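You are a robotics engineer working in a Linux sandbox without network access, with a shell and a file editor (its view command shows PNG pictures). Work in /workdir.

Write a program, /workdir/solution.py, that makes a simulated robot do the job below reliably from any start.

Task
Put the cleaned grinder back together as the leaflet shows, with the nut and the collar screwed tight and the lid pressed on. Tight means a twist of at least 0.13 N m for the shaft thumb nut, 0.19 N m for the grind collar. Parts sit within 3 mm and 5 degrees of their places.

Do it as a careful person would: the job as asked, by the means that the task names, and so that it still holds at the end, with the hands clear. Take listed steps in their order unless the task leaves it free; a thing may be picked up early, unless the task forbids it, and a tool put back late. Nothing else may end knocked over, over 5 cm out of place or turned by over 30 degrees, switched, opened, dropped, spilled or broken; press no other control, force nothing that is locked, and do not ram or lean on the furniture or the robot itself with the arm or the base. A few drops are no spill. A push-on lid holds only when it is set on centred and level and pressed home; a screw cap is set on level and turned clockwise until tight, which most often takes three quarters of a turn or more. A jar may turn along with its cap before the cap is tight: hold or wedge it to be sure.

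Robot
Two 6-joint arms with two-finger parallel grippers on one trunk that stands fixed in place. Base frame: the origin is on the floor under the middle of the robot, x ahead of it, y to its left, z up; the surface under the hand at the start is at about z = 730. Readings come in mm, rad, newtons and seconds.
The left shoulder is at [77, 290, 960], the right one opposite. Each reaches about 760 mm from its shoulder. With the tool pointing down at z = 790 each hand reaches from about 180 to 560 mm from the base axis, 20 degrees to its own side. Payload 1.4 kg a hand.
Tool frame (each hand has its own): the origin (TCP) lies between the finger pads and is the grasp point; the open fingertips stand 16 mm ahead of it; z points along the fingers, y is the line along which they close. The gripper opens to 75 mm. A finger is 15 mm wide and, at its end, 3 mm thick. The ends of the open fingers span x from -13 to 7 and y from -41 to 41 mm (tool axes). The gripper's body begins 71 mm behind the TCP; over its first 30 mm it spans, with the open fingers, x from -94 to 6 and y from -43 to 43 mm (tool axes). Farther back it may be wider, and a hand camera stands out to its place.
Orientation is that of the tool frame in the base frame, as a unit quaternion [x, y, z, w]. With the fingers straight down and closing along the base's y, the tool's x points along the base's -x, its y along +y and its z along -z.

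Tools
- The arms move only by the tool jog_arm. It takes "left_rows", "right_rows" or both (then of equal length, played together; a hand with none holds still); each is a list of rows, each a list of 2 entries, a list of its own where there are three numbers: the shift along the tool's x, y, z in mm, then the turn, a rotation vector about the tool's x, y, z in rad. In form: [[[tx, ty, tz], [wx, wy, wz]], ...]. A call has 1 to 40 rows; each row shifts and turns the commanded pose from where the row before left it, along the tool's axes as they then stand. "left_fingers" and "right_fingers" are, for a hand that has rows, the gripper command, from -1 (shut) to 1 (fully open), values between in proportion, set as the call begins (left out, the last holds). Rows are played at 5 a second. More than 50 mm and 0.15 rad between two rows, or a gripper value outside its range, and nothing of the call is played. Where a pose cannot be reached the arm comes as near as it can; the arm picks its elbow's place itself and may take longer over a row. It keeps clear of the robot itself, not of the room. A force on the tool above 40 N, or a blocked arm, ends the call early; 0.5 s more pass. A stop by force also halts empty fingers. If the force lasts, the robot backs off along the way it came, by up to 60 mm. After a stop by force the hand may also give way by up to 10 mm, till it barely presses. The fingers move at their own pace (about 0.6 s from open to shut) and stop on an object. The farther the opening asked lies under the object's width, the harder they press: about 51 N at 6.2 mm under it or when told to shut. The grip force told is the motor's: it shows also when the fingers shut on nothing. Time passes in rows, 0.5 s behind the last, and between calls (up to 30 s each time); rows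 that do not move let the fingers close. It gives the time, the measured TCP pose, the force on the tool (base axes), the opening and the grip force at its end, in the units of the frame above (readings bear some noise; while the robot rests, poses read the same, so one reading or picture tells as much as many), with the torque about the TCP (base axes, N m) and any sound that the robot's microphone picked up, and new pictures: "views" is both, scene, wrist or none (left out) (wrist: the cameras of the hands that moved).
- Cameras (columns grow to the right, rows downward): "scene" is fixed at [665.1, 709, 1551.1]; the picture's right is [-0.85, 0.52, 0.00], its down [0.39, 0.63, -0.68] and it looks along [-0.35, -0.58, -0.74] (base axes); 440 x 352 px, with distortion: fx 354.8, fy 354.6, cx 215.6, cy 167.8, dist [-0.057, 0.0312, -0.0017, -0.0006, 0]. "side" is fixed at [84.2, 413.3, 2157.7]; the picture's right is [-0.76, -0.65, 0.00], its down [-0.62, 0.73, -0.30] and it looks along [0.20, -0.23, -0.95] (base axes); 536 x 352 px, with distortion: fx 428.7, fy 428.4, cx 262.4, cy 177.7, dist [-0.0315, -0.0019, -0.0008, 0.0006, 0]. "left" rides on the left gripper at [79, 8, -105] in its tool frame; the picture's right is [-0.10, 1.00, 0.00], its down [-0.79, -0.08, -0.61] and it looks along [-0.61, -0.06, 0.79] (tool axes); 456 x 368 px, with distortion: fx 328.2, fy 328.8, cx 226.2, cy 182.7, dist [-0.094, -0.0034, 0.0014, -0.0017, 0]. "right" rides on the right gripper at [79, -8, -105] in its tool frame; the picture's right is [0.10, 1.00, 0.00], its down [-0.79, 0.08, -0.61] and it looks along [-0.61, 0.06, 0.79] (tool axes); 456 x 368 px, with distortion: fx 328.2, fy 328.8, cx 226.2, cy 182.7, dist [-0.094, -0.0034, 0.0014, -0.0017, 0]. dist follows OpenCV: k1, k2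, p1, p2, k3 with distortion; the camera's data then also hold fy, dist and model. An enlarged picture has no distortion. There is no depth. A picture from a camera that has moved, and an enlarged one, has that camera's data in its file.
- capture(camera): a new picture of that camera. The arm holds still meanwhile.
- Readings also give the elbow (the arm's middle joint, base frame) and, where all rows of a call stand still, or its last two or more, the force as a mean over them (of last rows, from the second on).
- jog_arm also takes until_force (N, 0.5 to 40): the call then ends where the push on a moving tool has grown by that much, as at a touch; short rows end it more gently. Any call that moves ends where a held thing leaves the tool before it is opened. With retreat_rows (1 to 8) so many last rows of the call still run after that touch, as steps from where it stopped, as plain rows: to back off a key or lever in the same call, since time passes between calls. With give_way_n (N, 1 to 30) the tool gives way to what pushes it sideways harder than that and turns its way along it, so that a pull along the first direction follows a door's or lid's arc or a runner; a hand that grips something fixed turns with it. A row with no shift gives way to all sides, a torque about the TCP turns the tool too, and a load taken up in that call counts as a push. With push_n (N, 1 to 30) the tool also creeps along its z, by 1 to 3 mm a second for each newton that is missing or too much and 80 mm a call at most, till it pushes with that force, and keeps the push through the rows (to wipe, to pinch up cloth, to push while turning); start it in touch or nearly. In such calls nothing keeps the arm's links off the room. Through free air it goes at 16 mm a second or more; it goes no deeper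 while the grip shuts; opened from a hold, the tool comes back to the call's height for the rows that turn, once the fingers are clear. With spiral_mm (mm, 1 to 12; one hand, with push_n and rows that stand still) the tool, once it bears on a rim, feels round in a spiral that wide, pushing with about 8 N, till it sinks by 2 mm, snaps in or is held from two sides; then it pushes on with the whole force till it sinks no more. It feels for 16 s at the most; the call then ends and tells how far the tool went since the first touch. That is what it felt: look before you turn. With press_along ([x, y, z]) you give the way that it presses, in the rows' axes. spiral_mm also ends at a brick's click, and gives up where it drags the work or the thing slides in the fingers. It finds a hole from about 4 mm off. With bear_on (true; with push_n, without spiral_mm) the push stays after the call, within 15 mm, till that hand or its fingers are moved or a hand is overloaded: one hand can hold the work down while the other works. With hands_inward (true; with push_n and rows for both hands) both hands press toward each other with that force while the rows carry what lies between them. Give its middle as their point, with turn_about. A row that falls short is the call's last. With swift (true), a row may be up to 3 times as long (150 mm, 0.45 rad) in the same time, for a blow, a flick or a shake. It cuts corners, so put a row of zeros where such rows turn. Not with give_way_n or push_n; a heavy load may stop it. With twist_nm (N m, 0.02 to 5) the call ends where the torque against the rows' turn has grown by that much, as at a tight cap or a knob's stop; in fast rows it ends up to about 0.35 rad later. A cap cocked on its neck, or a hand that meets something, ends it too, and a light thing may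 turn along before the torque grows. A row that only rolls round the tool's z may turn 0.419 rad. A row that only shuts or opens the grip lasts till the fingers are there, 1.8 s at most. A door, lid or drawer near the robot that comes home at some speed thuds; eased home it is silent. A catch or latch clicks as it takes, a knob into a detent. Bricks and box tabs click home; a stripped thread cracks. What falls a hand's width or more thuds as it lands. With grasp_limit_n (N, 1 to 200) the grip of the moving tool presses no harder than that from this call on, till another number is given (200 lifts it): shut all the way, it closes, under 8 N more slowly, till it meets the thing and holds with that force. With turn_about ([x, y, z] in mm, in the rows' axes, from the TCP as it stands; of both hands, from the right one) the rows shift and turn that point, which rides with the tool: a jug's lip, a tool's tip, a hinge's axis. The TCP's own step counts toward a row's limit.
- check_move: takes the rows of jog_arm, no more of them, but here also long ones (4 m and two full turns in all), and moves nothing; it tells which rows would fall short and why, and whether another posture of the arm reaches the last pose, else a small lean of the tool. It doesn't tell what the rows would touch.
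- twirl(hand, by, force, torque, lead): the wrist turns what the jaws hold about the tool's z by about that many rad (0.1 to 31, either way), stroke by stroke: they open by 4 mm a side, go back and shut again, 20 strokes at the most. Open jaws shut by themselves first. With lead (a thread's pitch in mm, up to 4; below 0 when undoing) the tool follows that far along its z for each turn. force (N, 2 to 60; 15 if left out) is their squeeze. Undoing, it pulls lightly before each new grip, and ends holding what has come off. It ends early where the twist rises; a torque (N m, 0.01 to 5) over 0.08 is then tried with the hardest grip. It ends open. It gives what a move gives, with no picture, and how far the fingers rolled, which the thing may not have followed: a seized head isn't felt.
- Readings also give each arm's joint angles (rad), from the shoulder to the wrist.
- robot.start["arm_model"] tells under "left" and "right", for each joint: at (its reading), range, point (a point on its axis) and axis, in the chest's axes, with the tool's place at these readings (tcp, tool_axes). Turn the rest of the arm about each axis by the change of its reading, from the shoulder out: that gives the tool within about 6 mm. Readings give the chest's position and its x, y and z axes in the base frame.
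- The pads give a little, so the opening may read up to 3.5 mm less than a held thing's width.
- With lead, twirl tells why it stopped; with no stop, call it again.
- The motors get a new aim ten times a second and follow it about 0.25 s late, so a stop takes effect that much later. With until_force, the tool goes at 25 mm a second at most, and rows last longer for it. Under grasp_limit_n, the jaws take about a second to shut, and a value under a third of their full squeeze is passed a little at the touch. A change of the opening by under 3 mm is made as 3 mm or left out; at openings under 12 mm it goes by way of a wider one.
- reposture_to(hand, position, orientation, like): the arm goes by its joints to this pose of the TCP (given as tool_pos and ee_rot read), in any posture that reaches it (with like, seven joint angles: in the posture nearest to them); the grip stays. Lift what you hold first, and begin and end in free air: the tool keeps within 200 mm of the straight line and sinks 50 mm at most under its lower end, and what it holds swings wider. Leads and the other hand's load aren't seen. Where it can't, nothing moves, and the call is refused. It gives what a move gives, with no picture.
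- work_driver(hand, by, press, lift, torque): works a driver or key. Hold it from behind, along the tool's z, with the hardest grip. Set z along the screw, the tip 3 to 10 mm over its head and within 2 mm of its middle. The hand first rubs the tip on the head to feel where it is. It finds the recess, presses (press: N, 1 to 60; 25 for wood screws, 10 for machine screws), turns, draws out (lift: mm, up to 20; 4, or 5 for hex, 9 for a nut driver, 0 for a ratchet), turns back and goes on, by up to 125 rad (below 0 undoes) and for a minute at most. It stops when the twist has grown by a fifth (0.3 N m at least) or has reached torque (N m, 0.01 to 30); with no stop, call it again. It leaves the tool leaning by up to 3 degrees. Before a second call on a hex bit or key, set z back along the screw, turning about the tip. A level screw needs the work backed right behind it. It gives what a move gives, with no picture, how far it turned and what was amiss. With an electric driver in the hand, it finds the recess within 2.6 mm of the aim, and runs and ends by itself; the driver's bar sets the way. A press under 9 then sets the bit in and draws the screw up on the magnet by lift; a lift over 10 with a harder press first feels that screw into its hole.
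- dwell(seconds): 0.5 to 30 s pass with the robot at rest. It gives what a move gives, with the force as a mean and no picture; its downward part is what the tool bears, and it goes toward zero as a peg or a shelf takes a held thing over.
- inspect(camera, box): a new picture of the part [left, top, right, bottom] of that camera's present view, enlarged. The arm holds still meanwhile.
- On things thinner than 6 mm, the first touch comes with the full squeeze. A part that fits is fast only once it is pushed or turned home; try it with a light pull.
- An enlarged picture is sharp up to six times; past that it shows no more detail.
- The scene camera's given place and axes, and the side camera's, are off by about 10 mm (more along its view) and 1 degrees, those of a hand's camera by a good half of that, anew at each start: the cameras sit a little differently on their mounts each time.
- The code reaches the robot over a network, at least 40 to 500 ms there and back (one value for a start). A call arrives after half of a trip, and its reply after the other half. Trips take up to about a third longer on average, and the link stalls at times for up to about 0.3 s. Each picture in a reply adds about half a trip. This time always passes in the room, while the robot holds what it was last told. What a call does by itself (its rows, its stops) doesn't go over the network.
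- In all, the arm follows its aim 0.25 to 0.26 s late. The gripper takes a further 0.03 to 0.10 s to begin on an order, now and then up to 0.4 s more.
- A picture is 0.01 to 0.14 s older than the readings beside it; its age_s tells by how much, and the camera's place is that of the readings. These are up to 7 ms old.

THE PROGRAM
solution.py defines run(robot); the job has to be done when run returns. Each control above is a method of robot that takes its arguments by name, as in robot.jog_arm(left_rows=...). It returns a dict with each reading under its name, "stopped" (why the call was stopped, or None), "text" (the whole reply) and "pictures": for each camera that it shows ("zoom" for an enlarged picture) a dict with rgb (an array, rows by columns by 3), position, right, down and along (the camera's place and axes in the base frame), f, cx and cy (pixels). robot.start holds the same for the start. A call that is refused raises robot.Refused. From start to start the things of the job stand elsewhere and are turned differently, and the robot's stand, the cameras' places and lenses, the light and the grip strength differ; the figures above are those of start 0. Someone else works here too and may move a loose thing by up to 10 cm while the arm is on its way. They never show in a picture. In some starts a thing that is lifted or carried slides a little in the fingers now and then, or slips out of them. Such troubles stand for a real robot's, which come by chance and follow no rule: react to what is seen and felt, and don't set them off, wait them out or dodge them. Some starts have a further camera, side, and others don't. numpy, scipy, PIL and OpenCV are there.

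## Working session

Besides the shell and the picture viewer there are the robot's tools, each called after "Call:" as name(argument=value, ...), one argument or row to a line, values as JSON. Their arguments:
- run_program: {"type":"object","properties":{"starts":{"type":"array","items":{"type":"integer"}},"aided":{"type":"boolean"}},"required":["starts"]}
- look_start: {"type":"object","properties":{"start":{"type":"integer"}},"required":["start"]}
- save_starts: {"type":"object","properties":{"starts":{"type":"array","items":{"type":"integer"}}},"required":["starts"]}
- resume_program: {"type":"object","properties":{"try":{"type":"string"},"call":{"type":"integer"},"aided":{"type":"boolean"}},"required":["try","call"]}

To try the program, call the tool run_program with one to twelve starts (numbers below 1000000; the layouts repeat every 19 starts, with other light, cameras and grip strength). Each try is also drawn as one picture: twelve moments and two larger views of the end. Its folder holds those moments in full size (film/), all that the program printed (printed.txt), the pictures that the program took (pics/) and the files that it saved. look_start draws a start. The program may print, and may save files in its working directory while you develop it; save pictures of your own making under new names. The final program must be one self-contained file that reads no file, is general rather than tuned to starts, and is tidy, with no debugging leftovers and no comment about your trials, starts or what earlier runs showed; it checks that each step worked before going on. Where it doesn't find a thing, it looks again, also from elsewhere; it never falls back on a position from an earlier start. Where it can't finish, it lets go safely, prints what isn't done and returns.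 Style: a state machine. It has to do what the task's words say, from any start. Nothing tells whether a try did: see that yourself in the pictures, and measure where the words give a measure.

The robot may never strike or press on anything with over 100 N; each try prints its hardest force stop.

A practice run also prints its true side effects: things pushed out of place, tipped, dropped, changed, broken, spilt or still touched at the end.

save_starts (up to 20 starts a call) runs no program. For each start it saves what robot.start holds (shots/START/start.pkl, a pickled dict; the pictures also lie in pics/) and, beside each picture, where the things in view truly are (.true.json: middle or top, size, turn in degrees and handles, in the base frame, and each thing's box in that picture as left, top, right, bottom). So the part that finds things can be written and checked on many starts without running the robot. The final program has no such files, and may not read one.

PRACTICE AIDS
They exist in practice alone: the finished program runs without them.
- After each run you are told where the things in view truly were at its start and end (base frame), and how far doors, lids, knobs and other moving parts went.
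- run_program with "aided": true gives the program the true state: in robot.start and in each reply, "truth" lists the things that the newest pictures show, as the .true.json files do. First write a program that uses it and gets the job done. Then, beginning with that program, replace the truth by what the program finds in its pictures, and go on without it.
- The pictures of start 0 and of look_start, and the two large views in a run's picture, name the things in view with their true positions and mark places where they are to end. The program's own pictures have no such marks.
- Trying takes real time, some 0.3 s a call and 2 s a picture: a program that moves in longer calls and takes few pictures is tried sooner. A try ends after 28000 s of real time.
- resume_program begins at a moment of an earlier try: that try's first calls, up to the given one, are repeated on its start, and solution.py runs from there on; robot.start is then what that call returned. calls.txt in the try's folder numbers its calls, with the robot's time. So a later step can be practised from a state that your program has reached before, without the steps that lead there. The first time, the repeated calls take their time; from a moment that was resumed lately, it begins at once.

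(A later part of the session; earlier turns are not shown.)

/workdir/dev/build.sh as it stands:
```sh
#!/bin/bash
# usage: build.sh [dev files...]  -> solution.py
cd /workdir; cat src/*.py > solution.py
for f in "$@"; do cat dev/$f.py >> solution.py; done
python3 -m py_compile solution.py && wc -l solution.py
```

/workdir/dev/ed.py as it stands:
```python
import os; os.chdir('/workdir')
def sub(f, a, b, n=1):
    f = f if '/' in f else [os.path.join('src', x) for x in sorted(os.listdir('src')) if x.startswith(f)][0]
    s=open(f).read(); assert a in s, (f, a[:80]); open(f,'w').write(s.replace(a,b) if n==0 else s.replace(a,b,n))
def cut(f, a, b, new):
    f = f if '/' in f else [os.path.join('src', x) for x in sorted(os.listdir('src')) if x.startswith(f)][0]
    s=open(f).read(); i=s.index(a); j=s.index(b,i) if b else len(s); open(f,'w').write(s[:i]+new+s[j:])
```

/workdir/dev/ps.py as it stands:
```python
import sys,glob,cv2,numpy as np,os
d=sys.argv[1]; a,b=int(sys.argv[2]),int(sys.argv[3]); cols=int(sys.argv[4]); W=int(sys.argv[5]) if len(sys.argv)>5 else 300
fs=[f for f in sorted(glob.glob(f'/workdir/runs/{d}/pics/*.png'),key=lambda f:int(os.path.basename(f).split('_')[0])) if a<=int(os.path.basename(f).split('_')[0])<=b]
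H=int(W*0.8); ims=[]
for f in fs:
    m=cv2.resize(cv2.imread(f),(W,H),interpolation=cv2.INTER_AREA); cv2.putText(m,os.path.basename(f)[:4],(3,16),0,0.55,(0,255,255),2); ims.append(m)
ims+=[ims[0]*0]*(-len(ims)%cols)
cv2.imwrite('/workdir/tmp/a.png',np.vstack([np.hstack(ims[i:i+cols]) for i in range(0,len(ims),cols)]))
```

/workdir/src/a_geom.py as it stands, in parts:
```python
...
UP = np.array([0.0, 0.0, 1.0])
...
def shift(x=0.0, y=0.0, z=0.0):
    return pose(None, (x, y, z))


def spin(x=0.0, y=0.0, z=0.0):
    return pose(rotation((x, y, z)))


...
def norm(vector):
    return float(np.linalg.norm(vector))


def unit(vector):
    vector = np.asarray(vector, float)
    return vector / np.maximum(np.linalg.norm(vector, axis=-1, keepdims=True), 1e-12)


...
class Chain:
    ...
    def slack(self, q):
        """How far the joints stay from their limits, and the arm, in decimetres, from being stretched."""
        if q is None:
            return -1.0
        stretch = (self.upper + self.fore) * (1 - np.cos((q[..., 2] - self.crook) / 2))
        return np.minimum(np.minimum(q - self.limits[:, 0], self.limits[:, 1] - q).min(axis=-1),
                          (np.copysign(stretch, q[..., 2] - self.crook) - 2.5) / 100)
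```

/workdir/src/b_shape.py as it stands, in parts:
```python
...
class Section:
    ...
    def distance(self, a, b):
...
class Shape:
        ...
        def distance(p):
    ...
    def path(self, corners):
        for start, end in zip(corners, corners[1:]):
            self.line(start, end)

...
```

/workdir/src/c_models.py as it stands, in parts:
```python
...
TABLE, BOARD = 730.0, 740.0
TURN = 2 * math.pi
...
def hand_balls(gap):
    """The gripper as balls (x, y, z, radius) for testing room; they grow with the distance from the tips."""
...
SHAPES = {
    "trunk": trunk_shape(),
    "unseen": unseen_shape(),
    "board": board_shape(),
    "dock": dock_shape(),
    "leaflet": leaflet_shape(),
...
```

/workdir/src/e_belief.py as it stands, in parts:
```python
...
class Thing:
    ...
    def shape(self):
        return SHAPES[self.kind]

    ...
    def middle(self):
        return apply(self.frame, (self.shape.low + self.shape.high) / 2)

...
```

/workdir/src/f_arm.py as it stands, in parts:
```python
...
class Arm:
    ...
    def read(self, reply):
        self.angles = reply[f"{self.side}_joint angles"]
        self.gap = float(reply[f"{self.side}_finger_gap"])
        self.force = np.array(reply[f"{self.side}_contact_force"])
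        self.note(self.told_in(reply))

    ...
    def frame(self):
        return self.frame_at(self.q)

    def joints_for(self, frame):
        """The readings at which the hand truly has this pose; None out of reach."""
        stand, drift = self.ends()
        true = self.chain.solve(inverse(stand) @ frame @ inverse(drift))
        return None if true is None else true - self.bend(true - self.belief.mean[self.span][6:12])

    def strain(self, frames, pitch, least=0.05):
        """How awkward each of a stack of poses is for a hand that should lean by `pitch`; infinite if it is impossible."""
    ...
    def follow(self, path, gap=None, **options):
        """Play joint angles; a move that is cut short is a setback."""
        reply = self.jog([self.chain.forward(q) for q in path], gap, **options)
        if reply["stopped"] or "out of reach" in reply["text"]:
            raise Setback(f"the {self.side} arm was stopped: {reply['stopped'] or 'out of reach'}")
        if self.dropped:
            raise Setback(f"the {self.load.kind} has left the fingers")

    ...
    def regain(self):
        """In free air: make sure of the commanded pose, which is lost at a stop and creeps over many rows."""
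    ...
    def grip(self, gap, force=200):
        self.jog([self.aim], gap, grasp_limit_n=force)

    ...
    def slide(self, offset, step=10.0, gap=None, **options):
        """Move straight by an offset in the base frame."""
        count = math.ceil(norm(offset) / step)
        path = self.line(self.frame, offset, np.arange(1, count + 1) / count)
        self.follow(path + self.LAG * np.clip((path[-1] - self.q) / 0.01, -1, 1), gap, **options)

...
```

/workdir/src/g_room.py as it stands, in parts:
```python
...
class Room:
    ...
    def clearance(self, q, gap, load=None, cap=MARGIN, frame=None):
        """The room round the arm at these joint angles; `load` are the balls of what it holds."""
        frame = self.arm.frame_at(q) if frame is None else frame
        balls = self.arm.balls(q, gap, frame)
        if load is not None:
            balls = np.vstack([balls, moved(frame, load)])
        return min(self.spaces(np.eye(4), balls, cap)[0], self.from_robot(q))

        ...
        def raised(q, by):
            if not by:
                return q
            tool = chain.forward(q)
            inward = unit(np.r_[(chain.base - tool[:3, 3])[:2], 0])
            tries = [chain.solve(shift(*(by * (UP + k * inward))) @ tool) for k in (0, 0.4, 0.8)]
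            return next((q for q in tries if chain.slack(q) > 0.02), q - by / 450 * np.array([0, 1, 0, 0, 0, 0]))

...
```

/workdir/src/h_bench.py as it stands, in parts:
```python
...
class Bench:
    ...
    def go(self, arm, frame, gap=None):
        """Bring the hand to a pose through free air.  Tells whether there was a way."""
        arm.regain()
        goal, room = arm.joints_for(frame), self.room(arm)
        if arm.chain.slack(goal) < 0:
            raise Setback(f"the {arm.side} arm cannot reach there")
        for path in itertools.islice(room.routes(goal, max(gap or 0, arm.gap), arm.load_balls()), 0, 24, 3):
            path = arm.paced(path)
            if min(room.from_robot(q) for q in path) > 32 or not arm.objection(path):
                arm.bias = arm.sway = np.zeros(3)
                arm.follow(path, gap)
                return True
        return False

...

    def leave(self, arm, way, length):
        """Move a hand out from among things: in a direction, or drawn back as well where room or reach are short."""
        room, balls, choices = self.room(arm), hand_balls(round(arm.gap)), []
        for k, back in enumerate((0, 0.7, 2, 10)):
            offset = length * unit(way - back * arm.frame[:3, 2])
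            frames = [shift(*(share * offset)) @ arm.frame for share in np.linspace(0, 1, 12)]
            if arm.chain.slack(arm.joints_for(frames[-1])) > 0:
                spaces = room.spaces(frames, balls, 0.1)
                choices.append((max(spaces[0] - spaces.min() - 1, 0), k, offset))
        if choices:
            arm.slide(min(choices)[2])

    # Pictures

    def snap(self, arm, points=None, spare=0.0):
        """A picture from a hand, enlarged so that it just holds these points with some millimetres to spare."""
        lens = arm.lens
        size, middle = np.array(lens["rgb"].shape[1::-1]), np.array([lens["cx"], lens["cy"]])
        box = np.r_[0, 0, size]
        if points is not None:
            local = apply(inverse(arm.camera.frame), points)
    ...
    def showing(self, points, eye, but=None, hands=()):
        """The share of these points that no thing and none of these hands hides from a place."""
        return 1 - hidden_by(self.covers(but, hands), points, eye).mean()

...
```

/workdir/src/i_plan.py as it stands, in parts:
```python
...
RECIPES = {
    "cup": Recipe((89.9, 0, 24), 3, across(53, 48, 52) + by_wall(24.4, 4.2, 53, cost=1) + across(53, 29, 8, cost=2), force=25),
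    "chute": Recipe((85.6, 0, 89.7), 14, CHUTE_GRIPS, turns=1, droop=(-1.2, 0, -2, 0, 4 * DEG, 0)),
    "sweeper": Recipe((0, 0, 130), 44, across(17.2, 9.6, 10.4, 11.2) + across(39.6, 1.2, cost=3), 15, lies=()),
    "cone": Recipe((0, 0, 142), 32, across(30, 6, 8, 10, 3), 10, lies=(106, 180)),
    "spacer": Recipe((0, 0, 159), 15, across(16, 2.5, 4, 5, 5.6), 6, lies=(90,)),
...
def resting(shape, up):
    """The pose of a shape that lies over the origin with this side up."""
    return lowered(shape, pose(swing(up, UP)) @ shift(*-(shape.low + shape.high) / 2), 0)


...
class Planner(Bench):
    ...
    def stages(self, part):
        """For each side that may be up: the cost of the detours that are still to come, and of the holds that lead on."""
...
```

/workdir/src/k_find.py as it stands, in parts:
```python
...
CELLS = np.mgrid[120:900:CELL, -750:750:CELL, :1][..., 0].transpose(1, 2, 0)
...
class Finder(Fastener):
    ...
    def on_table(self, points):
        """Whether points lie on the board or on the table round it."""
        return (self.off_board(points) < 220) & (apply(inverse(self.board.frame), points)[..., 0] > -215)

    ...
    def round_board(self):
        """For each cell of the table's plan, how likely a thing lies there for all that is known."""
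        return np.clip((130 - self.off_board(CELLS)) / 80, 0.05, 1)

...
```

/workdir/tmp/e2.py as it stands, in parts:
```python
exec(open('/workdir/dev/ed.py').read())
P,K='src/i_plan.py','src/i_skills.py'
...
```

View /workdir/tmp/a.png

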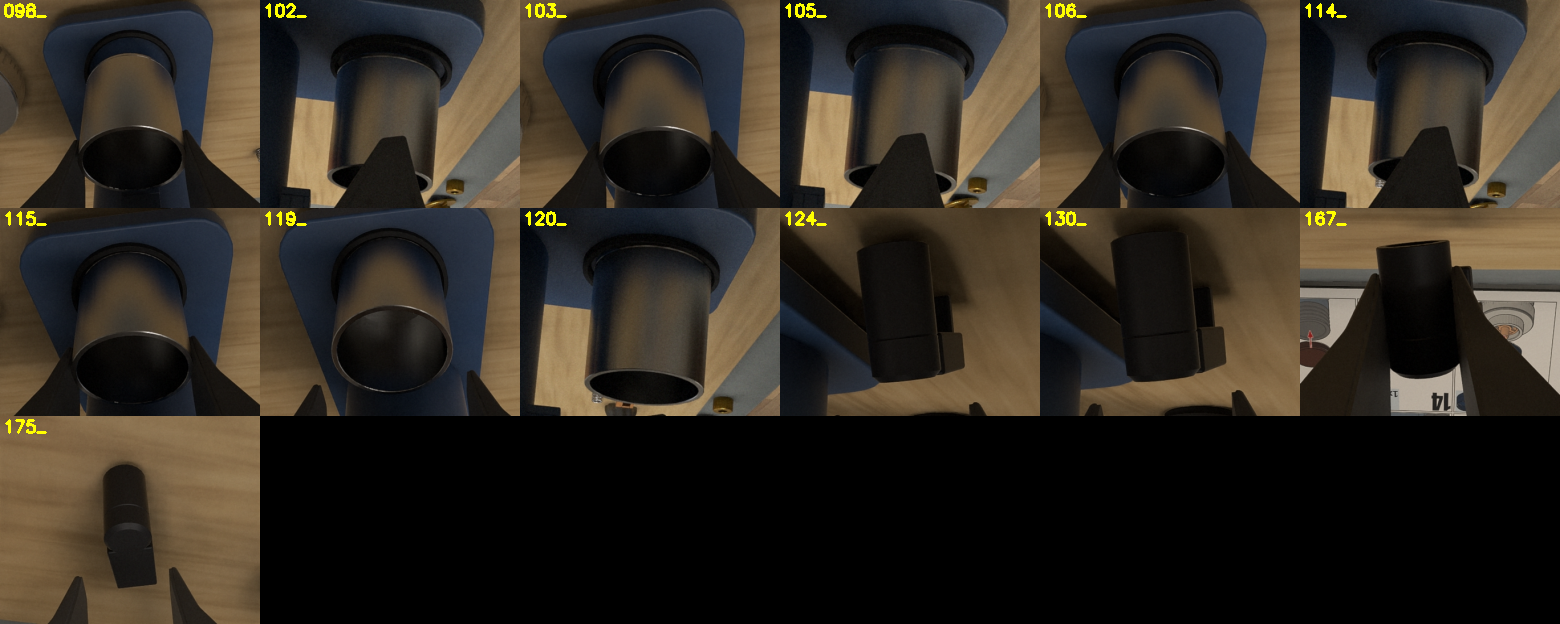

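```bash
cd /workdir; cat > tmp/e1.py <<'E'
exec(open('/workdir/dev/ed.py').read())
sub('h_','''        """Bring the hand to a pose through free air.  Tells whether there was a way."""
        arm.regain()''','''        """Bring the hand to a pose through free air.  Tells whether there was a way.

        Fingers that start close to something take up their new gap only at the end.
        """
        arm.regain()''')
sub('h_','''                arm.follow(path, gap)
                return True
''','''                cramped = gap is not None and room.clearance(arm.q, arm.gap) < 5
                arm.follow(path, None if cramped else gap)
                if cramped:
                    arm.grip(gap)
                return True
''')
cut('h_','    def leave(self, arm, way, length):','    # Pictures','''    def leave(self, arm, way, length):
        """Move a hand out from among things: in a direction, or drawn back as well, or less far, where room or reach are short."""
        room, balls, choices = self.room(arm), hand_balls(round(arm.gap)), []
        while not choices and length > 8:
            for k, back in enumerate((0, 0.7, 2, 10)):
                offset = length * unit(way - back * arm.frame[:3, 2])
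                frames = [shift(*(share * offset)) @ arm.frame for share in np.linspace(0, 1, 12)]
                if arm.chain.slack(arm.joints_for(frames[-1])) > 0.005:
                    spaces = room.spaces(frames, balls, 0.1)
                    choices.append((max(spaces[0] - spaces.min() - 1, 0), k, offset))
            length *= 0.85
        if choices:
            arm.slide(min(choices)[2])

''')
E
python3 tmp/e1.py; grep -n -B2 -A22 "def leave" src/h_bench.py | tail -26; cat src/j_fasten.py
```

```text
64-            raise Setback(f"no clear way for the {arm.side} arm")
65-
66:    def leave(self, arm, way, length):
67-        """Move a hand out from among things: in a direction, or drawn back as well, or less far, where room or reach are short."""
68-        room, balls, choices = self.room(arm), hand_balls(round(arm.gap)), []
69-        while not choices and length > 8:
70-            for k, back in enumerate((0, 0.7, 2, 10)):
71-                offset = length * unit(way - back * arm.frame[:3, 2])
72-                frames = [shift(*(share * offset)) @ arm.frame for share in np.linspace(0, 1, 12)]
73-                if arm.chain.slack(arm.joints_for(frames[-1])) > 0.005:
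74-                    spaces = room.spaces(frames, balls, 0.1)
75-                    choices.append((max(spaces[0] - spaces.min() - 1, 0), k, offset))
76-            length *= 0.85
77-        if choices:
78-            arm.slide(min(choices)[2])
79-
80-    # Pictures
81-
82-    def snap(self, arm, points=None, spare=0.0):
83-        """A picture from a hand, enlarged so that it just holds these points with some millimetres to spare."""
84-        lens = arm.lens
85-        size, middle = np.array(lens["rgb"].shape[1::-1]), np.array([lens["cx"], lens["cy"]])
86-        box = np.r_[0, 0, size]
87-        if points is not None:
88-            local = apply(inverse(arm.camera.frame), points)


# ---------------------------------------------------------------- screwing and pressing

@dataclass
class Thread:
    """A thread's lead and the grip that turns it.

    Near its end it is turned in pieces; it is tight once the wrist has lagged by so much more than usual so often.
    """

    lead: float
    force: float
    piece: float
    lag: float
    times: int


THREADS = {"nut": Thread(1.25, 200, 0.45, 1.15 * DEG, 4), "collar": Thread(1.5, 35, 0.24, 1.8 * DEG, 2)}
TIP = np.array([5.0, 0.0, 16.0])


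def longest_run(flags):
    """First and last index of the longest stretch of true flags; None if there is none."""
    runs = [list(group) for flag, group in itertools.groupby(range(len(flags)), flags.__getitem__) if flag]
    return max(((run[0], run[-1]) for run in runs), key=lambda ends: ends[1] - ends[0], default=None)


class Fastener(Fitter):
    """Turning and pressing along the shaft, with a hand that may have to lean to get there."""

    def on_shaft(self, part, local, angle, height):
        """The pose of a hand that holds a part so, at an angle and a height over its seat."""
        return self.body.frame @ shift(*RECIPES[part.kind].seat) @ shift(z=height) @ spin(z=angle) @ local

    def stroke_ends(self, arm, part, local, heights):
        """The angles from and to which a hand can turn a part clockwise; None if it cannot."""
        room, opening = self.room(arm, [part], alone=True), RECIPES[part.kind].width + 10
        radial = heading(-apply(inverse(self.body.frame), arm.chain.base)) - heading(local[:3, 1]) + TURN / 4
        angles = radial + np.linspace(1.2, -1.2, 21)
        run = longest_run([all(room.at(self.on_shaft(part, local, angle, height), opening, cap=2, slack=0.07) > 1
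                               for height in heights) for angle in angles])
        return run and (angles[run[0]], angles[run[1]])

    def turn(self, arm, part, local, angles, heights, **options):
        """Swing the hand about the shaft from one angle and height to another."""
        shares = np.linspace(0, 1, 2 + int(abs(angles[1] - angles[0]) / 0.135))
        path = [arm.joints_for(shift(*arm.bias) @ self.on_shaft(part, local, np.interp(share, (0, 1), angles),
                                                                np.interp(share, (0, 1), heights)))
                for share in np.r_[shares[1:-1], 1 - 0.3 * shares[1], 1]]
        if min(map(arm.chain.slack, path)) < 0:
            raise Setback(f"the {arm.side} arm cannot turn the {part.kind}")
        if min(map(self.room(arm).from_robot, path)) < 30:
            self.park(self.other(arm))
        arm.jog([arm.chain.forward(q) for q in path], **options)

    def lag(self, arm):
        """How far the hand trails a clockwise turn about the shaft."""
        return float(rotvec(arm.told @ inverse(arm.aim)) @ self.body.frame[:3, 2])

    def plan_strokes(self, part):
        """The arm, its hold and the ends of its strokes for screwing a part on."""
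        recipe, choices = RECIPES[part.kind], []
        for arm in self.arms:
            for pitch in range(5, 55, 5):
                local = recipe.grips[0][1] @ spin(y=math.pi - pitch * DEG) @ shift(*-PAD)
                ends = self.stroke_ends(arm, part, local, (0, recipe.rest, recipe.rest + 15 + Arm.RUN_UP))
                if ends and ends[0] - ends[1] > 0.5:
                    choices.append((ends[0] - ends[1] - pitch / 25, len(choices), arm, local, ends))
                    if ends[0] - ends[1] > 2:
                        break
        if not choices:
            raise Setback(f"no hand can turn the {part.kind}")
        return max(choices)[2:]

    def stroke(self, arm, part, local, ends, height, hard):
        """Grip a part, turn it clockwise and let go.  Returns the angle reached and the wrist's last lag.

        With a lag given as `hard` it goes in pieces, and ends at the first that is as hard.
        """
        recipe, thread = RECIPES[part.kind], THREADS[part.kind]
        sink = 4 if height > recipe.rest - 0.6 else 0
        arm.grip(0, thread.force)
        if abs(arm.gap - recipe.width + 1) > 4:
            raise Setback(f"the fingers missed the {part.kind}")
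        marks = np.linspace(*ends, 1 + math.ceil((ends[0] - ends[1]) / thread.piece) if hard else 2)
        heights = np.maximum(height - thread.lead * (ends[0] - marks) / TURN, 0) - sink
        for k in range(1, len(marks)):
            self.turn(arm, part, local, marks[k - 1:k + 1], heights[k - 1:k + 1], **({} if hard else {"twist_nm": 0.4}))
            lag = None if arm.adrift else self.lag(arm)
            if lag is None or hard and lag > hard:
                break
        arm.follow([arm.q])
        arm.grip(recipe.width + 10)
        return wrap(heading((inverse(self.body.frame) @ arm.frame @ inverse(local))[:3, 0]) - marks[k]) + marks[k], lag

    def screw(self, part):
        """Screw a part on, stroke by stroke, till the wrist is wound up against it time and again."""
        recipe, thread = RECIPES[part.kind], THREADS[part.kind]
        arm, local, ends = self.plan_strokes(part)
        seat, way, gaps = shift(*recipe.seat), self.body.frame[:3, 2], (recipe.width + 14, recipe.width + 5)

        def height():
            return max(self.offset(part, seat)[0][2], 0)

        def start():
            return self.on_shaft(part, local, ends[0], height())

        self.travel(arm, shift(*(30 * way)) @ start(), recipe.width)
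        arm.settle(shift(*(15 * way)) @ start(), gaps[::-1], 2.5)
        self.compare(arm, part)
        arm.settle(start(), gaps, 1.5)
        easy, turned, looked, tight, stopped = [0.7 * DEG], 0.0, 0.0, 0, False
        for _ in range(round((recipe.rest / thread.lead + 4) * TURN / (ends[0] - ends[1])) + 2 * thread.times):
            near = stopped or tight or height() < 0.9 + thread.lead * (ends[0] - ends[1]) / TURN
            hard = min(np.median(easy), 1.2 * DEG) + thread.lag if near else None
            reached, lag = self.stroke(arm, part, local, ends, height(), hard)
            stopped = lag is None
            if not stopped and not near:
                easy.append(lag)
            tight += not stopped and bool(near) and lag > hard
            if tight == thread.times:
                return self.leave(arm, way, 35)
            turned += ends[0] - reached
            lower = max(height() - thread.lead * (ends[0] - reached) / TURN, 0)
            part.put(self.body.frame @ seat @ shift(z=lower), (0.2, 0.2, 0.6, 0.01, 0.01, 1), self.body)
            arm.regain()
            self.turn(arm, part, local, (reached, ends[0]), (lower, lower))
            if near or turned - looked > 0.9 * TURN:
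                looked = turned
                self.body.loosen((0.5, 0.5, 0.05, 0.001, 0.001, 0.01))
                if self.compare(arm, part) is False:
                    raise Setback(f"the {part.kind} does not follow its thread")
            if norm(start()[:3, 3] - arm.frame[:3, 3]) > 3:
                arm.settle(start(), gaps, 2.2)
        raise Setback(f"the {part.kind} does not get tight")

    def press(self, part, force):
        """Press on the middle of a part's top with the shut fingertips, harder and harder till the force is felt.

        A stop takes the force away before it can be read; the arm was then held up against all that was asked of it.
        """
        way, choices = self.body.frame[:3, 2], []
        top = apply(part.local, (0, 0, part.shape.high[2]))
        for arm, pitch in itertools.product(self.arms, np.arange(5, 65, 5) * DEG):
            local = hand_down(top, heading(-apply(inverse(self.body.frame), arm.chain.base)), pitch) @ shift(*-TIP)
            frames = np.array([shift(*(h * way)) @ self.body.frame @ local for h in (-5, 10 + arm.RUN_UP)])
            room = self.room(arm, [part], alone=True)
            if all(room.at(frame, 0, slack=0.1) > 3 for frame in frames):
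                choices.append((pitch + min(arm.strain(frames, 0)[1], 9), len(choices), arm, local))
        if not choices:
            raise Setback(f"no hand can press the {part.kind}")
        _, _, arm, local = min(choices)
        self.travel(arm, shift(*((10 + arm.RUN_UP) * way)) @ self.body.frame @ local, 0)
        arm.line_up(lambda: self.body.frame @ local, way, 10, 1.5, lambda: self.compare(arm, part))
        arm.advance(shift(*(-3 * way)) @ self.body.frame @ local)
        touch, push, felt = arm.chain.solve(arm.aim), np.zeros(3), arm.force
        while felt @ way < force and norm(push) < 1.7 * force:
            missing = (force + 2) * way - felt
            push = push + missing * min(1, 14 / norm(missing))
            path = np.linspace(arm.chain.solve(arm.aim), touch + arm.lean(TIP, -push), 6)[[1, 2, 3, 4, 5, 5, 5]]
            stopped = arm.jog([arm.chain.forward(q) for q in path])["stopped"]
            felt = 0.88 * push if stopped else arm.force
            if arm.adrift and not stopped or arm.frame[:3, 3] @ way < (self.body.frame @ local)[:3, 3] @ way - 30:
                break
        if not arm.adrift:
            arm.follow(np.linspace(arm.chain.solve(arm.aim), touch, 10)[1:])
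        self.leave(arm, way, 30)
        if felt @ way < force - 3:
            raise Setback(f"the {part.kind} was not pressed hard enough")
```

```bash
cd /workdir; cat > dev/ends.py <<'E'
import sys,glob,os
from PIL import Image, ImageDraw
ds=sorted(glob.glob('/workdir/runs/%s_start*'%sys.argv[1]))
o=Image.new('RGB',(4*470,((len(ds)+3)//4)*400))
for i,d in enumerate(ds):
    f=sorted(glob.glob(d+'/film/*.png'))[-1]
    m=Image.open(f).crop((140,20,470,300)).resize((470,400),Image.LANCZOS); ImageDraw.Draw(m).text((5,5),os.path.basename(d),fill=(255,255,0))
    o.paste(m,(i%4*470,i//4*400))
o.save('/workdir/tmp/a.png')
E
python3 dev/ends.py 052
```

```text
(no output)
```

View /workdir/tmp/a.png

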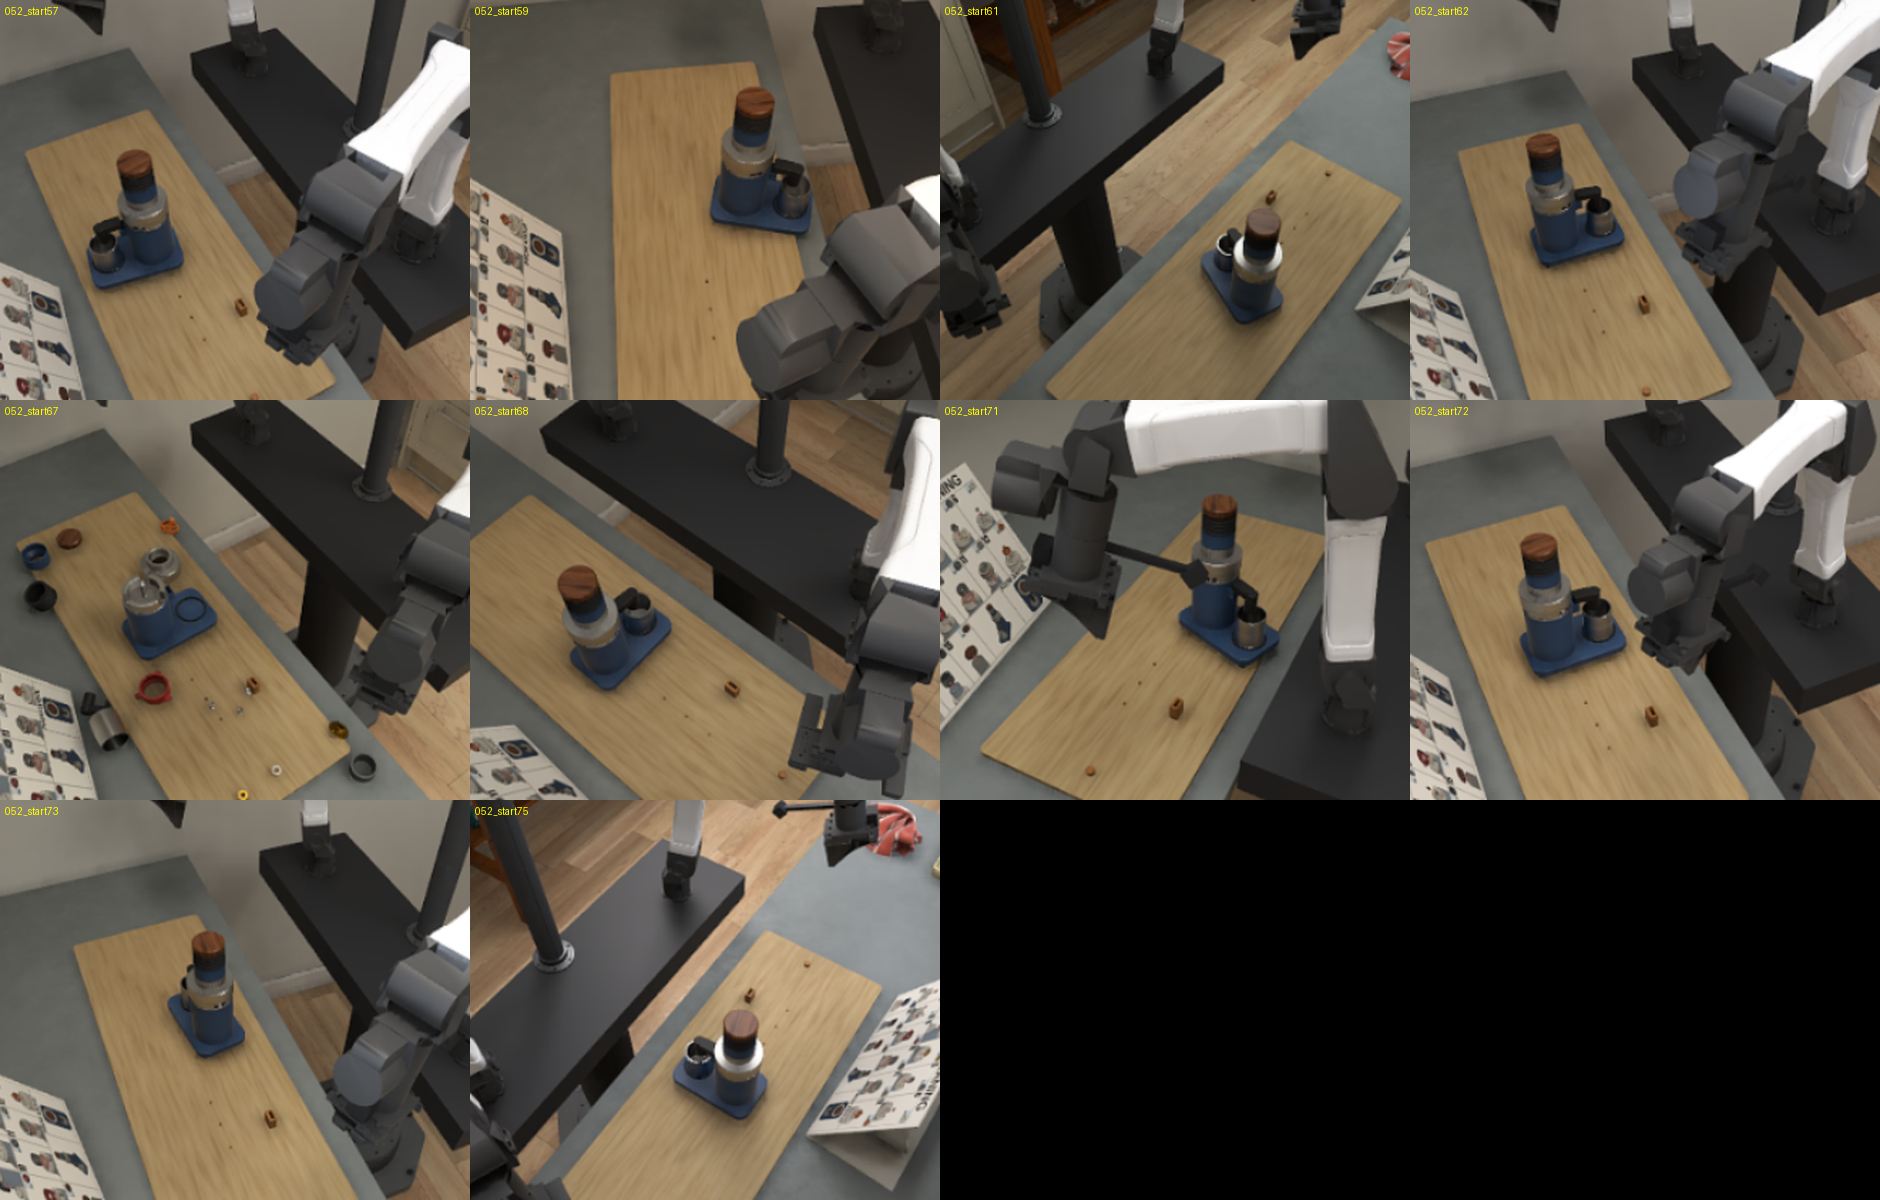

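```bash
cd /workdir; grep -h "PULL" runs/05*/printed.txt runs/05*/dbg.txt runs/049*/dbg.txt | sort | uniq | head -30; cat dev/x.py
```

```text
PULL hand -0.0 bellows 1.0
PULL hand -0.3 bellows 0.0
PULL hand 0.1 bellows 0.0
PULL hand 0.2 bellows 0.0
PULL hand 0.3 bellows 0.0
PULL hand 1.7 bellows 3.0
PULL hand 2.1 bellows 3.0
PULL hand 3.0 bellows 4.0
PULL hand 3.1 bellows 3.0
PULL hand 3.3 bellows 4.0
PULL hand 3.5 bellows 5.0
PULL hand 3.6 bellows 4.0
PULL hand 3.6 bellows 5.0
PULL hand 3.7 bellows 5.0
PULL hand 3.8 bellows 5.0
PULL hand 3.9 bellows 4.0
PULL hand 3.9 bellows 5.0
PULL hand 4.0 bellows 6.0
PULL hand 4.2 bellows 5.0
PULL hand 4.6 bellows 6.0

LIMIT = 6500; STOP_AFTER = None; SAVE_SEARCH = False
traced(Fitter, 'reconcile', lambda s, r, t, part, arms: truth_err(part))
def pull(b):
    lid = next(p for p in b.parts if p.kind == 'lid'); way = b.body.frame[:3, 2]
    def peek(arm):
        b.compare(arm, lid); return truth_of('bellows')[0][0][2]
    onward = b.families(lid, b.to_seat(lid)); g = b.plan_grasp(lid, lid.frame, b.arms, onward)
    g = b.close_on(lid, g, lambda arms: b.plan_grasp(lid, lid.frame, arms, onward)); arm = g.arm; b.hold(arm, lid, g)
    z0 = peek(arm); start = arm.frame
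    for k in range(3):
        arm.slide(2.5 * way); z1 = peek(arm)
        if arm.frame[2, 3] - start[2, 3] > 3: break
    say('PULL hand %.1f bellows %.1f' % (arm.frame[2, 3] - start[2, 3], z1 - z0))
    arm.advance(shift(z=-1) @ start); b.let_go(arm, b.body, way, 35)
_finish = Job.finish
def finish(self):
    if len(self.done) == len(self.parts):
        try: pull(self)
        except Exception as e: say('pull failed', e)
    return _finish(self)
Job.finish = finish
```

```bash
cd /workdir; python3 - <<'E'
exec(open('/workdir/dev/ed.py').read())
sub('h_','"""Move a hand out from among things: in a direction, or drawn back as well, or less far, where room or reach are short."""','"""Move a hand out from among things in a direction; drawn back as well, or less far, if room or reach are short."""')
E
dev/build.sh; python3 dev/lint.py | grep -v "unused local"; awk 'length>130 {print FILENAME": "FNR": "$0}' src/*.py
```

```text
3001 solution.py
stored never loaded set()
unknown attrs set()
longest line 144
src/g_room.py: 78:             (way for a, b in rises for way in ([raised(start, a), raised(goal, b)], [first, raised(first, a), raised(last, b), last])),
src/h_bench.py: 193:         return inside.mean() > 0.5 and inside.mean() * self.showing(points[inside], arm.camera.frame[:3, 3], thing, self.arms) > 0.35
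src/i_plan.py: 281:         rows = [(cost + (4 if is_round else 0.7) * (1 - up[2]) + stages[up][0], shift(*place) @ spin(z=k * TURN / 24) @ resting(part.shape, up),
src/i_plan.py: 302:                 totals = costs + 100 * lean ** 2 + np.where(drops < 4, 3 * drops, np.inf) + arm.strain(goals, RECIPES[part.kind].pitch)
src/i_skills.py: 116:         """Seek a held part afresh with both cameras, led by the one that has missed it.  The old pose stands unless both find it."""
src/k_find.py: 110:         cells = (self.on_table(CELLS) & (SHAPES["trunk"].distance(CELLS.reshape(-1, 3) + BOARD * UP, 9) > 3).reshape(CELLS.shape[:2]))
src/k_find.py: 397:         self.hope = np.exp(-0.5 * (np.linalg.norm(CELLS[..., :2] - thing.middle[:2], axis=-1) / 90) ** 2) + 0.1 * self.round_board()
```

Call:
run_program(
  starts=[67],
  aided=false,
)

```text
start 67: the program ran to its end; ended at 2068 s after 1219 calls; force stops 0; side effects: none; picture: runs/053_start67/film.png
truly, at the start (base frame, mm): blue grinder body middle [477.0, -5.0, 827.0], turned -90.0 degrees; catch cup middle [447.0, 97.0, 769.0], turned 12.0 degrees; grinder chute middle [677.0, 65.0, 744.0], turned 138.0 degrees; brass sweeper middle [335.0, 370.0, 744.0], turned -123.0 degrees; cone burr middle [548.0, 441.0, 738.0], turned 43.0 degrees; white spacer middle [480.0, 370.0, 750.0], turned -90.0 degrees; carrier spring middle [467.0, 237.0, 747.0], turned 180.0 degrees; carrier spring middle [505.0, 198.0, 747.0], turned 170.0 degrees; red burr carrier middle [575.0, 115.0, 752.0], turned 21.0 degrees; ring burr middle [348.0, 451.0, 741.0], turned -147.0 degrees; orange bean guard middle [331.0, -258.0, 752.0], turned 163.0 degrees; blue hopper middle [636.0, -331.0, 758.0], turned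 169.0 degrees; rubber bellows middle [670.0, -220.0, 757.0], turned 101.0 degrees; shaft thumb nut middle [553.0, 374.0, 746.0], turned 9.0 degrees; grind collar middle [415.0, -155.0, 762.0], turned -90.0 degrees; walnut bellows lid middle [549.0, -352.0, 749.0], turned -139.0 degrees
truly, at the end (base frame, mm): blue grinder body middle [477.0, -5.0, 827.0], turned -90.0 degrees; catch cup middle [425.0, -6.0, 793.0], turned -93.0 degrees; grinder chute middle [444.0, -5.0, 848.0], turned -90.0 degrees; brass sweeper middle [515.0, -5.0, 876.0], turned 135.0 degrees; cone burr middle [515.0, -5.0, 890.0], turned 20.0 degrees; white spacer middle [515.0, -5.0, 901.0], turned -120.0 degrees; carrier spring middle [498.0, -35.0, 877.0], turned 167.0 degrees; red burr carrier middle [513.0, 0.0, 888.0], turned 32.0 degrees; ring burr middle [516.0, -5.0, 894.0], turned 166.0 degrees; blue hopper middle [515.0, -5.0, 937.0], turned -160.0 degrees; rubber bellows middle [515.0, -6.0, 968.0], turned 135.0 degrees; shaft thumb nut middle [515.0, -5.0, 909.0], turned -50.0 degrees; grind collar middle [515.0, -5.0, 905.0], turned -159.0 degrees; walnut bellows lid middle [515.0, -5.0, 992.0], turned -103.0 degrees
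The cup is in its place.
Setback: no room to draw the chute away.
The chute is in its place.
The sweeper is in its place.
The cone is in its place.
The spacer is in its place.
The nut is in its place.
The spring is in its place.
Setback: the spring is not where it was.
The spring is in its place.
Setback: the spring is not where it was.
Setback: not found: spring.
Setback: the spring is not where it was.
The spring is in its place.
The carrier is in its place.
The ring is in its place.
The collar is in its place.
The guard is in its place.
The hopper is in its place.
The bellows is in its place.
The lid is in its place.
```

```bash
cd /workdir; ls runs/053_start67/film; awk '{print $1,$2,$4}' runs/053_start67/calls.txt | sed -n '700p;750p;800p;850p;900p;950p;1000p'; ls runs/053_start67/pics | grep png | tail -3; python3 dev/ps.py 053_start67 900 1130 8 230
```

```text
00_0s.png
01_36s.png
02_137s.png
03_211s.png
04_335s.png
05_483s.png
06_737s.png
07_1006s.png
08_1239s.png
09_1450s.png
10_1783s.png
11_2068s.png
700 1228.7 inspect
750 1298.3 jog_arm
800 1368.7 jog_arm
850 1454.1 jog_arm
900 1529.6 jog_arm
950 1605.5 jog_arm
1000 1699.7 jog_arm
993_zoom.png
997_zoom.png
998_zoom.png
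```

View /workdir/tmp/a.png

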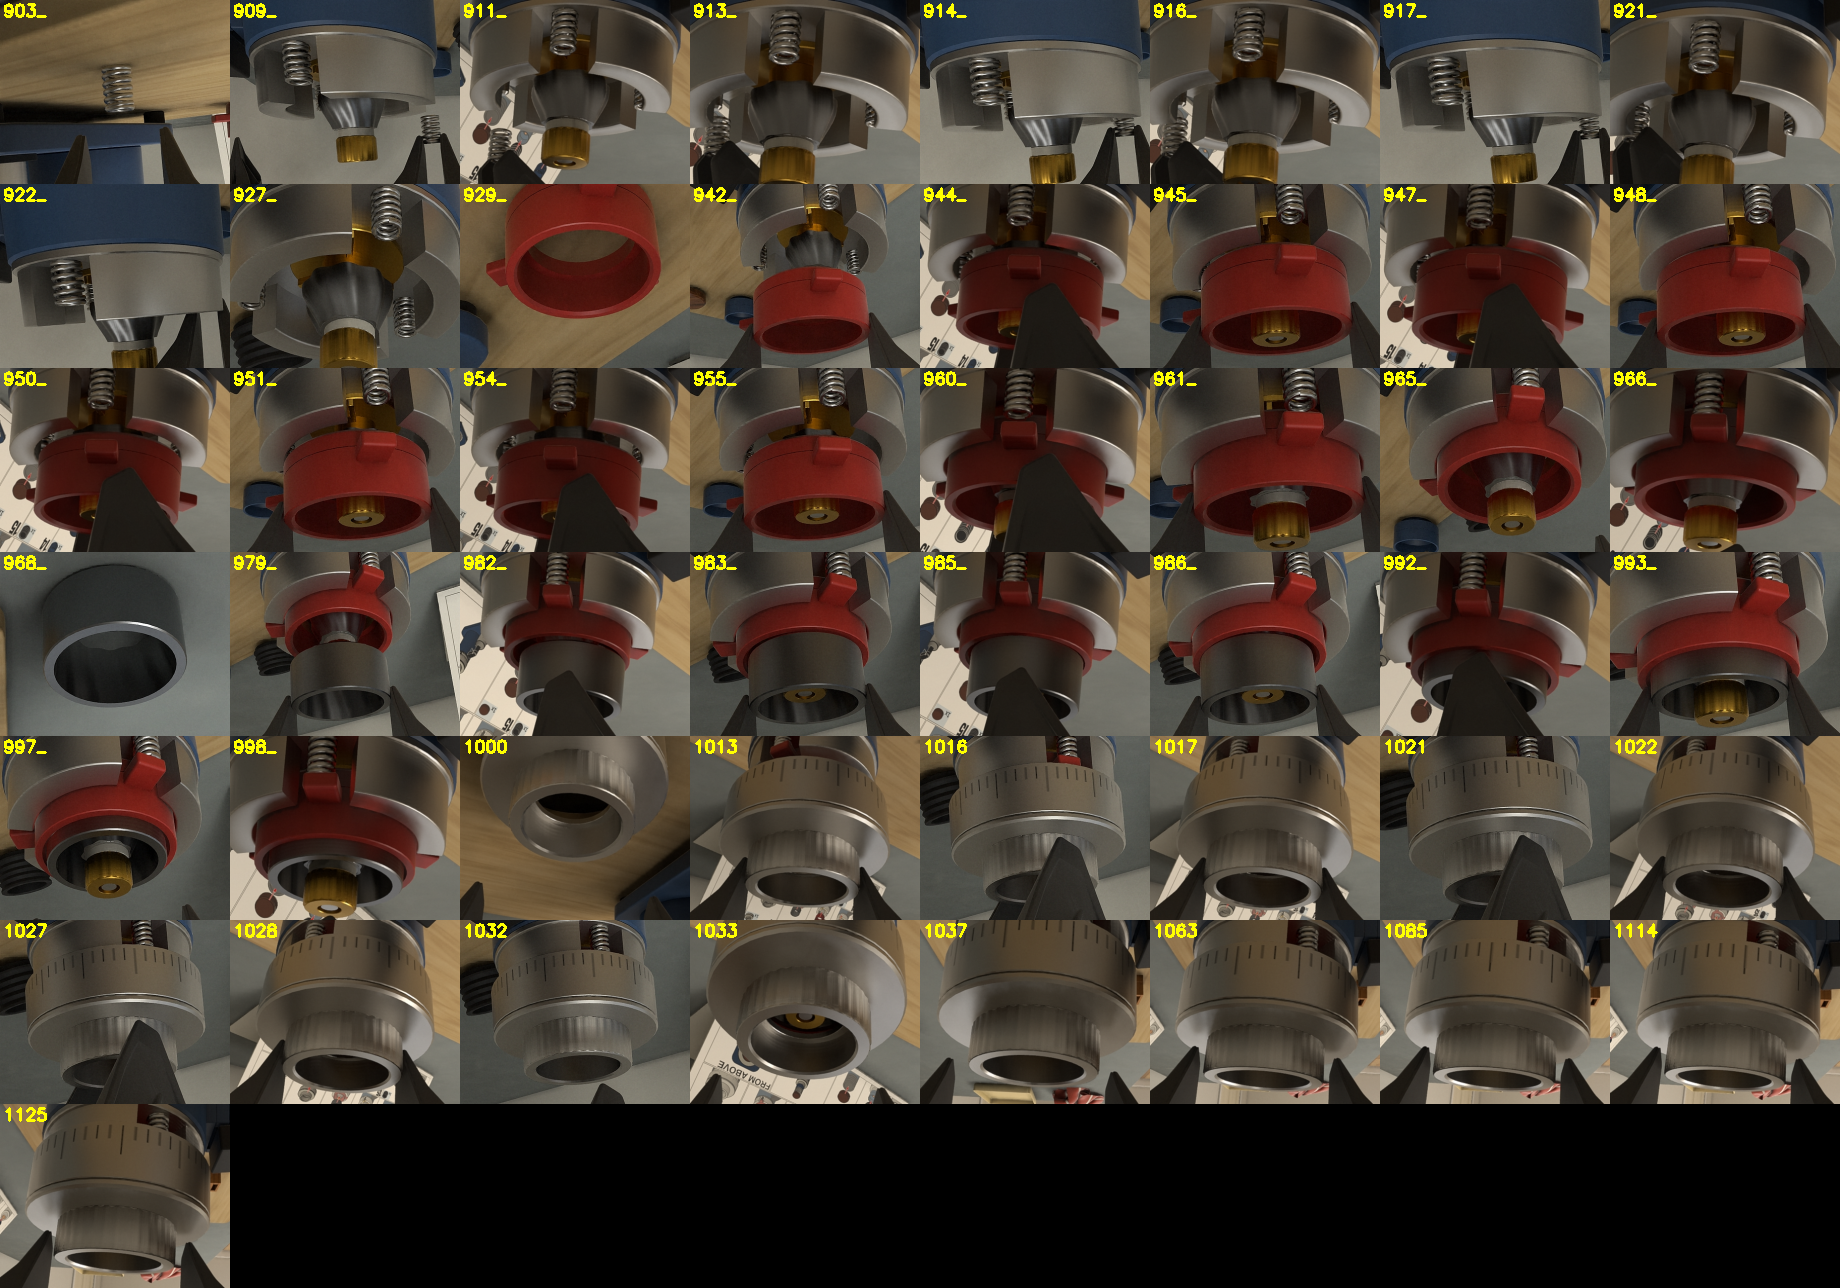

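```bash
cd /workdir; python3 - <<'E'
exec(open('/workdir/dev/ed.py').read())
sub('g_','''            (way for a, b in rises for way in ([raised(start, a), raised(goal, b)], [first, raised(first, a), raised(last, b), last])),''',
'''            (way for a, b in rises
             for way in ([raised(start, a), raised(goal, b)], [first, raised(first, a), raised(last, b), last])),''')
sub('h_','''        return inside.mean() > 0.5 and inside.mean() * self.showing(points[inside], arm.camera.frame[:3, 3], thing, self.arms) > 0.35''',
'''        share = inside.mean()
        return share > 0.5 and share * self.showing(points[inside], arm.camera.frame[:3, 3], thing, self.arms) > 0.35''')
sub('src/i_plan.py','''        rows = [(cost + (4 if is_round else 0.7) * (1 - up[2]) + stages[up][0], shift(*place) @ spin(z=k * TURN / 24) @ resting(part.shape, up),
                 stages[up][1], k * (up[2] > 0.99))''','''        rows = [(cost + (4 if is_round else 0.7) * (1 - up[2]) + stages[up][0],
                 shift(*place) @ spin(z=k * TURN / 24) @ resting(part.shape, up), stages[up][1], k * (up[2] > 0.99))''')
sub('src/i_plan.py','''                totals = costs + 100 * lean ** 2 + np.where(drops < 4, 3 * drops, np.inf) + arm.strain(goals, RECIPES[part.kind].pitch)''',
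'''                totals = (costs + 100 * lean ** 2 + np.where(drops < 4, 3 * drops, np.inf)
                          + arm.strain(goals, RECIPES[part.kind].pitch))''')
sub('src/i_skills.py','''"""Seek a held part afresh with both cameras, led by the one that has missed it.  The old pose stands unless both find it."""''',
'''"""Seek a held part afresh, led by the camera that has missed it.  The old pose stands unless both find it."""''')
sub('k_','''        cells = (self.on_table(CELLS) & (SHAPES["trunk"].distance(CELLS.reshape(-1, 3) + BOARD * UP, 9) > 3).reshape(CELLS.shape[:2]))''',
'''        from_stand = SHAPES["trunk"].distance(CELLS.reshape(-1, 3) + BOARD * UP, 9).reshape(CELLS.shape[:2])
        cells = self.on_table(CELLS) & (from_stand > 3)''')
sub('k_','''        self.hope = np.exp(-0.5 * (np.linalg.norm(CELLS[..., :2] - thing.middle[:2], axis=-1) / 90) ** 2) + 0.1 * self.round_board()''',
'''        distances = np.linalg.norm(CELLS[..., :2] - thing.middle[:2], axis=-1)
        self.hope = np.exp(-0.5 * (distances / 90) ** 2) + 0.1 * self.round_board()''')
E
dev/build.sh; python3 dev/lint.py | grep -v "unused local"; sed -n 106,116p src/k_find.py; tail -14 src/k_find.py; cp -r src bak/src_0445; python3 dev/ps.py 053_start67 1135 1175 8 200
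```

```text
3006 solution.py
stored never loaded set()
unknown attrs set()
longest line 130
        return (self.off_board(points) < 220) & (apply(inverse(self.board.frame), points)[..., 0] > -215)

    def vacant(self):
        """Which cells of the table's plan lie neither under a known thing nor under the robot's stand."""
        from_stand = SHAPES["trunk"].distance(CELLS.reshape(-1, 3) + BOARD * UP, 9).reshape(CELLS.shape[:2])
        cells = self.on_table(CELLS) & (from_stand > 3)
        cells = cells.astype(np.uint8)
        for thing in self.things:
            if thing.kind not in ("board", "dock") and thing.holder not in self.arms:
                corners = (apply(thing.frame, thing.shape.points) - CELLS[0, 0])[:, 1::-1] / CELL
                cv2.fillPoly(cells, [cv2.convexHull(np.round(corners).astype(np.int32))], 0)
        self.hope = self.round_board()

    def round_board(self):
        """For each cell of the table's plan, how likely a thing lies there for all that is known."""
        return np.clip((130 - self.off_board(CELLS)) / 80, 0.05, 1)

    def lose(self, thing):
        """A thing has been moved or has fallen; it is to be sought round the place where it was."""
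        distances = np.linalg.norm(CELLS[..., :2] - thing.middle[:2], axis=-1)
        self.hope = np.exp(-0.5 * (distances / 90) ** 2) + 0.1 * self.round_board()
        if thing in self.things:
            self.things.remove(thing)
            self.missing.append(thing)
            self.absent.append((thing.kind, thing.middle, thing.frame[2, 2]))
```

View /workdir/tmp/a.png

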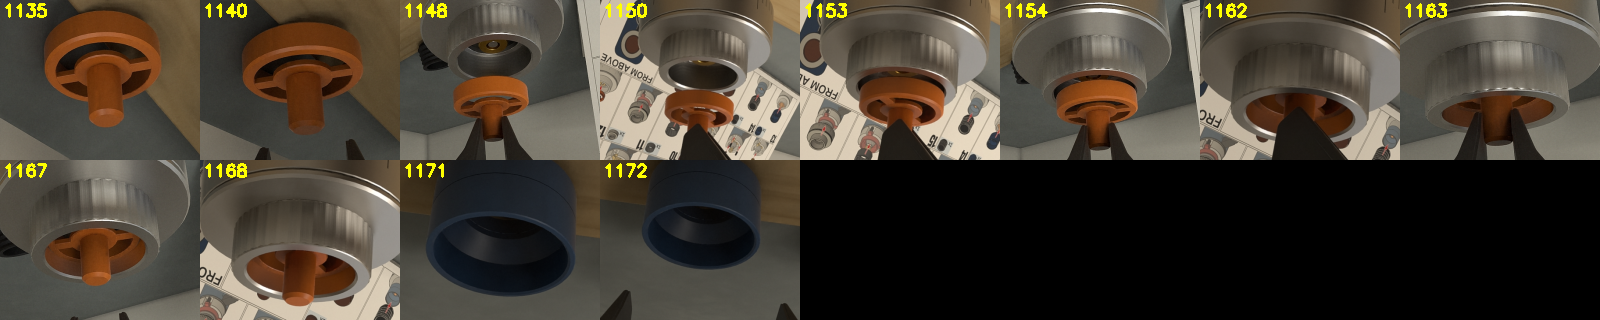

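```bash
cd /workdir; python3 - <<'E'
exec(open('/workdir/dev/ed.py').read())
sub('k_','''        cells = self.on_table(CELLS) & (from_stand > 3)
        cells = cells.astype(np.uint8)''','''        cells = (self.on_table(CELLS) & (from_stand > 3)).astype(np.uint8)''')
E
dev/build.sh; rm -rf bak/src_0445; cp -r src bak/src_0525; cp solution.py bak/solution_054.py
```

```text
3005 solution.py
```

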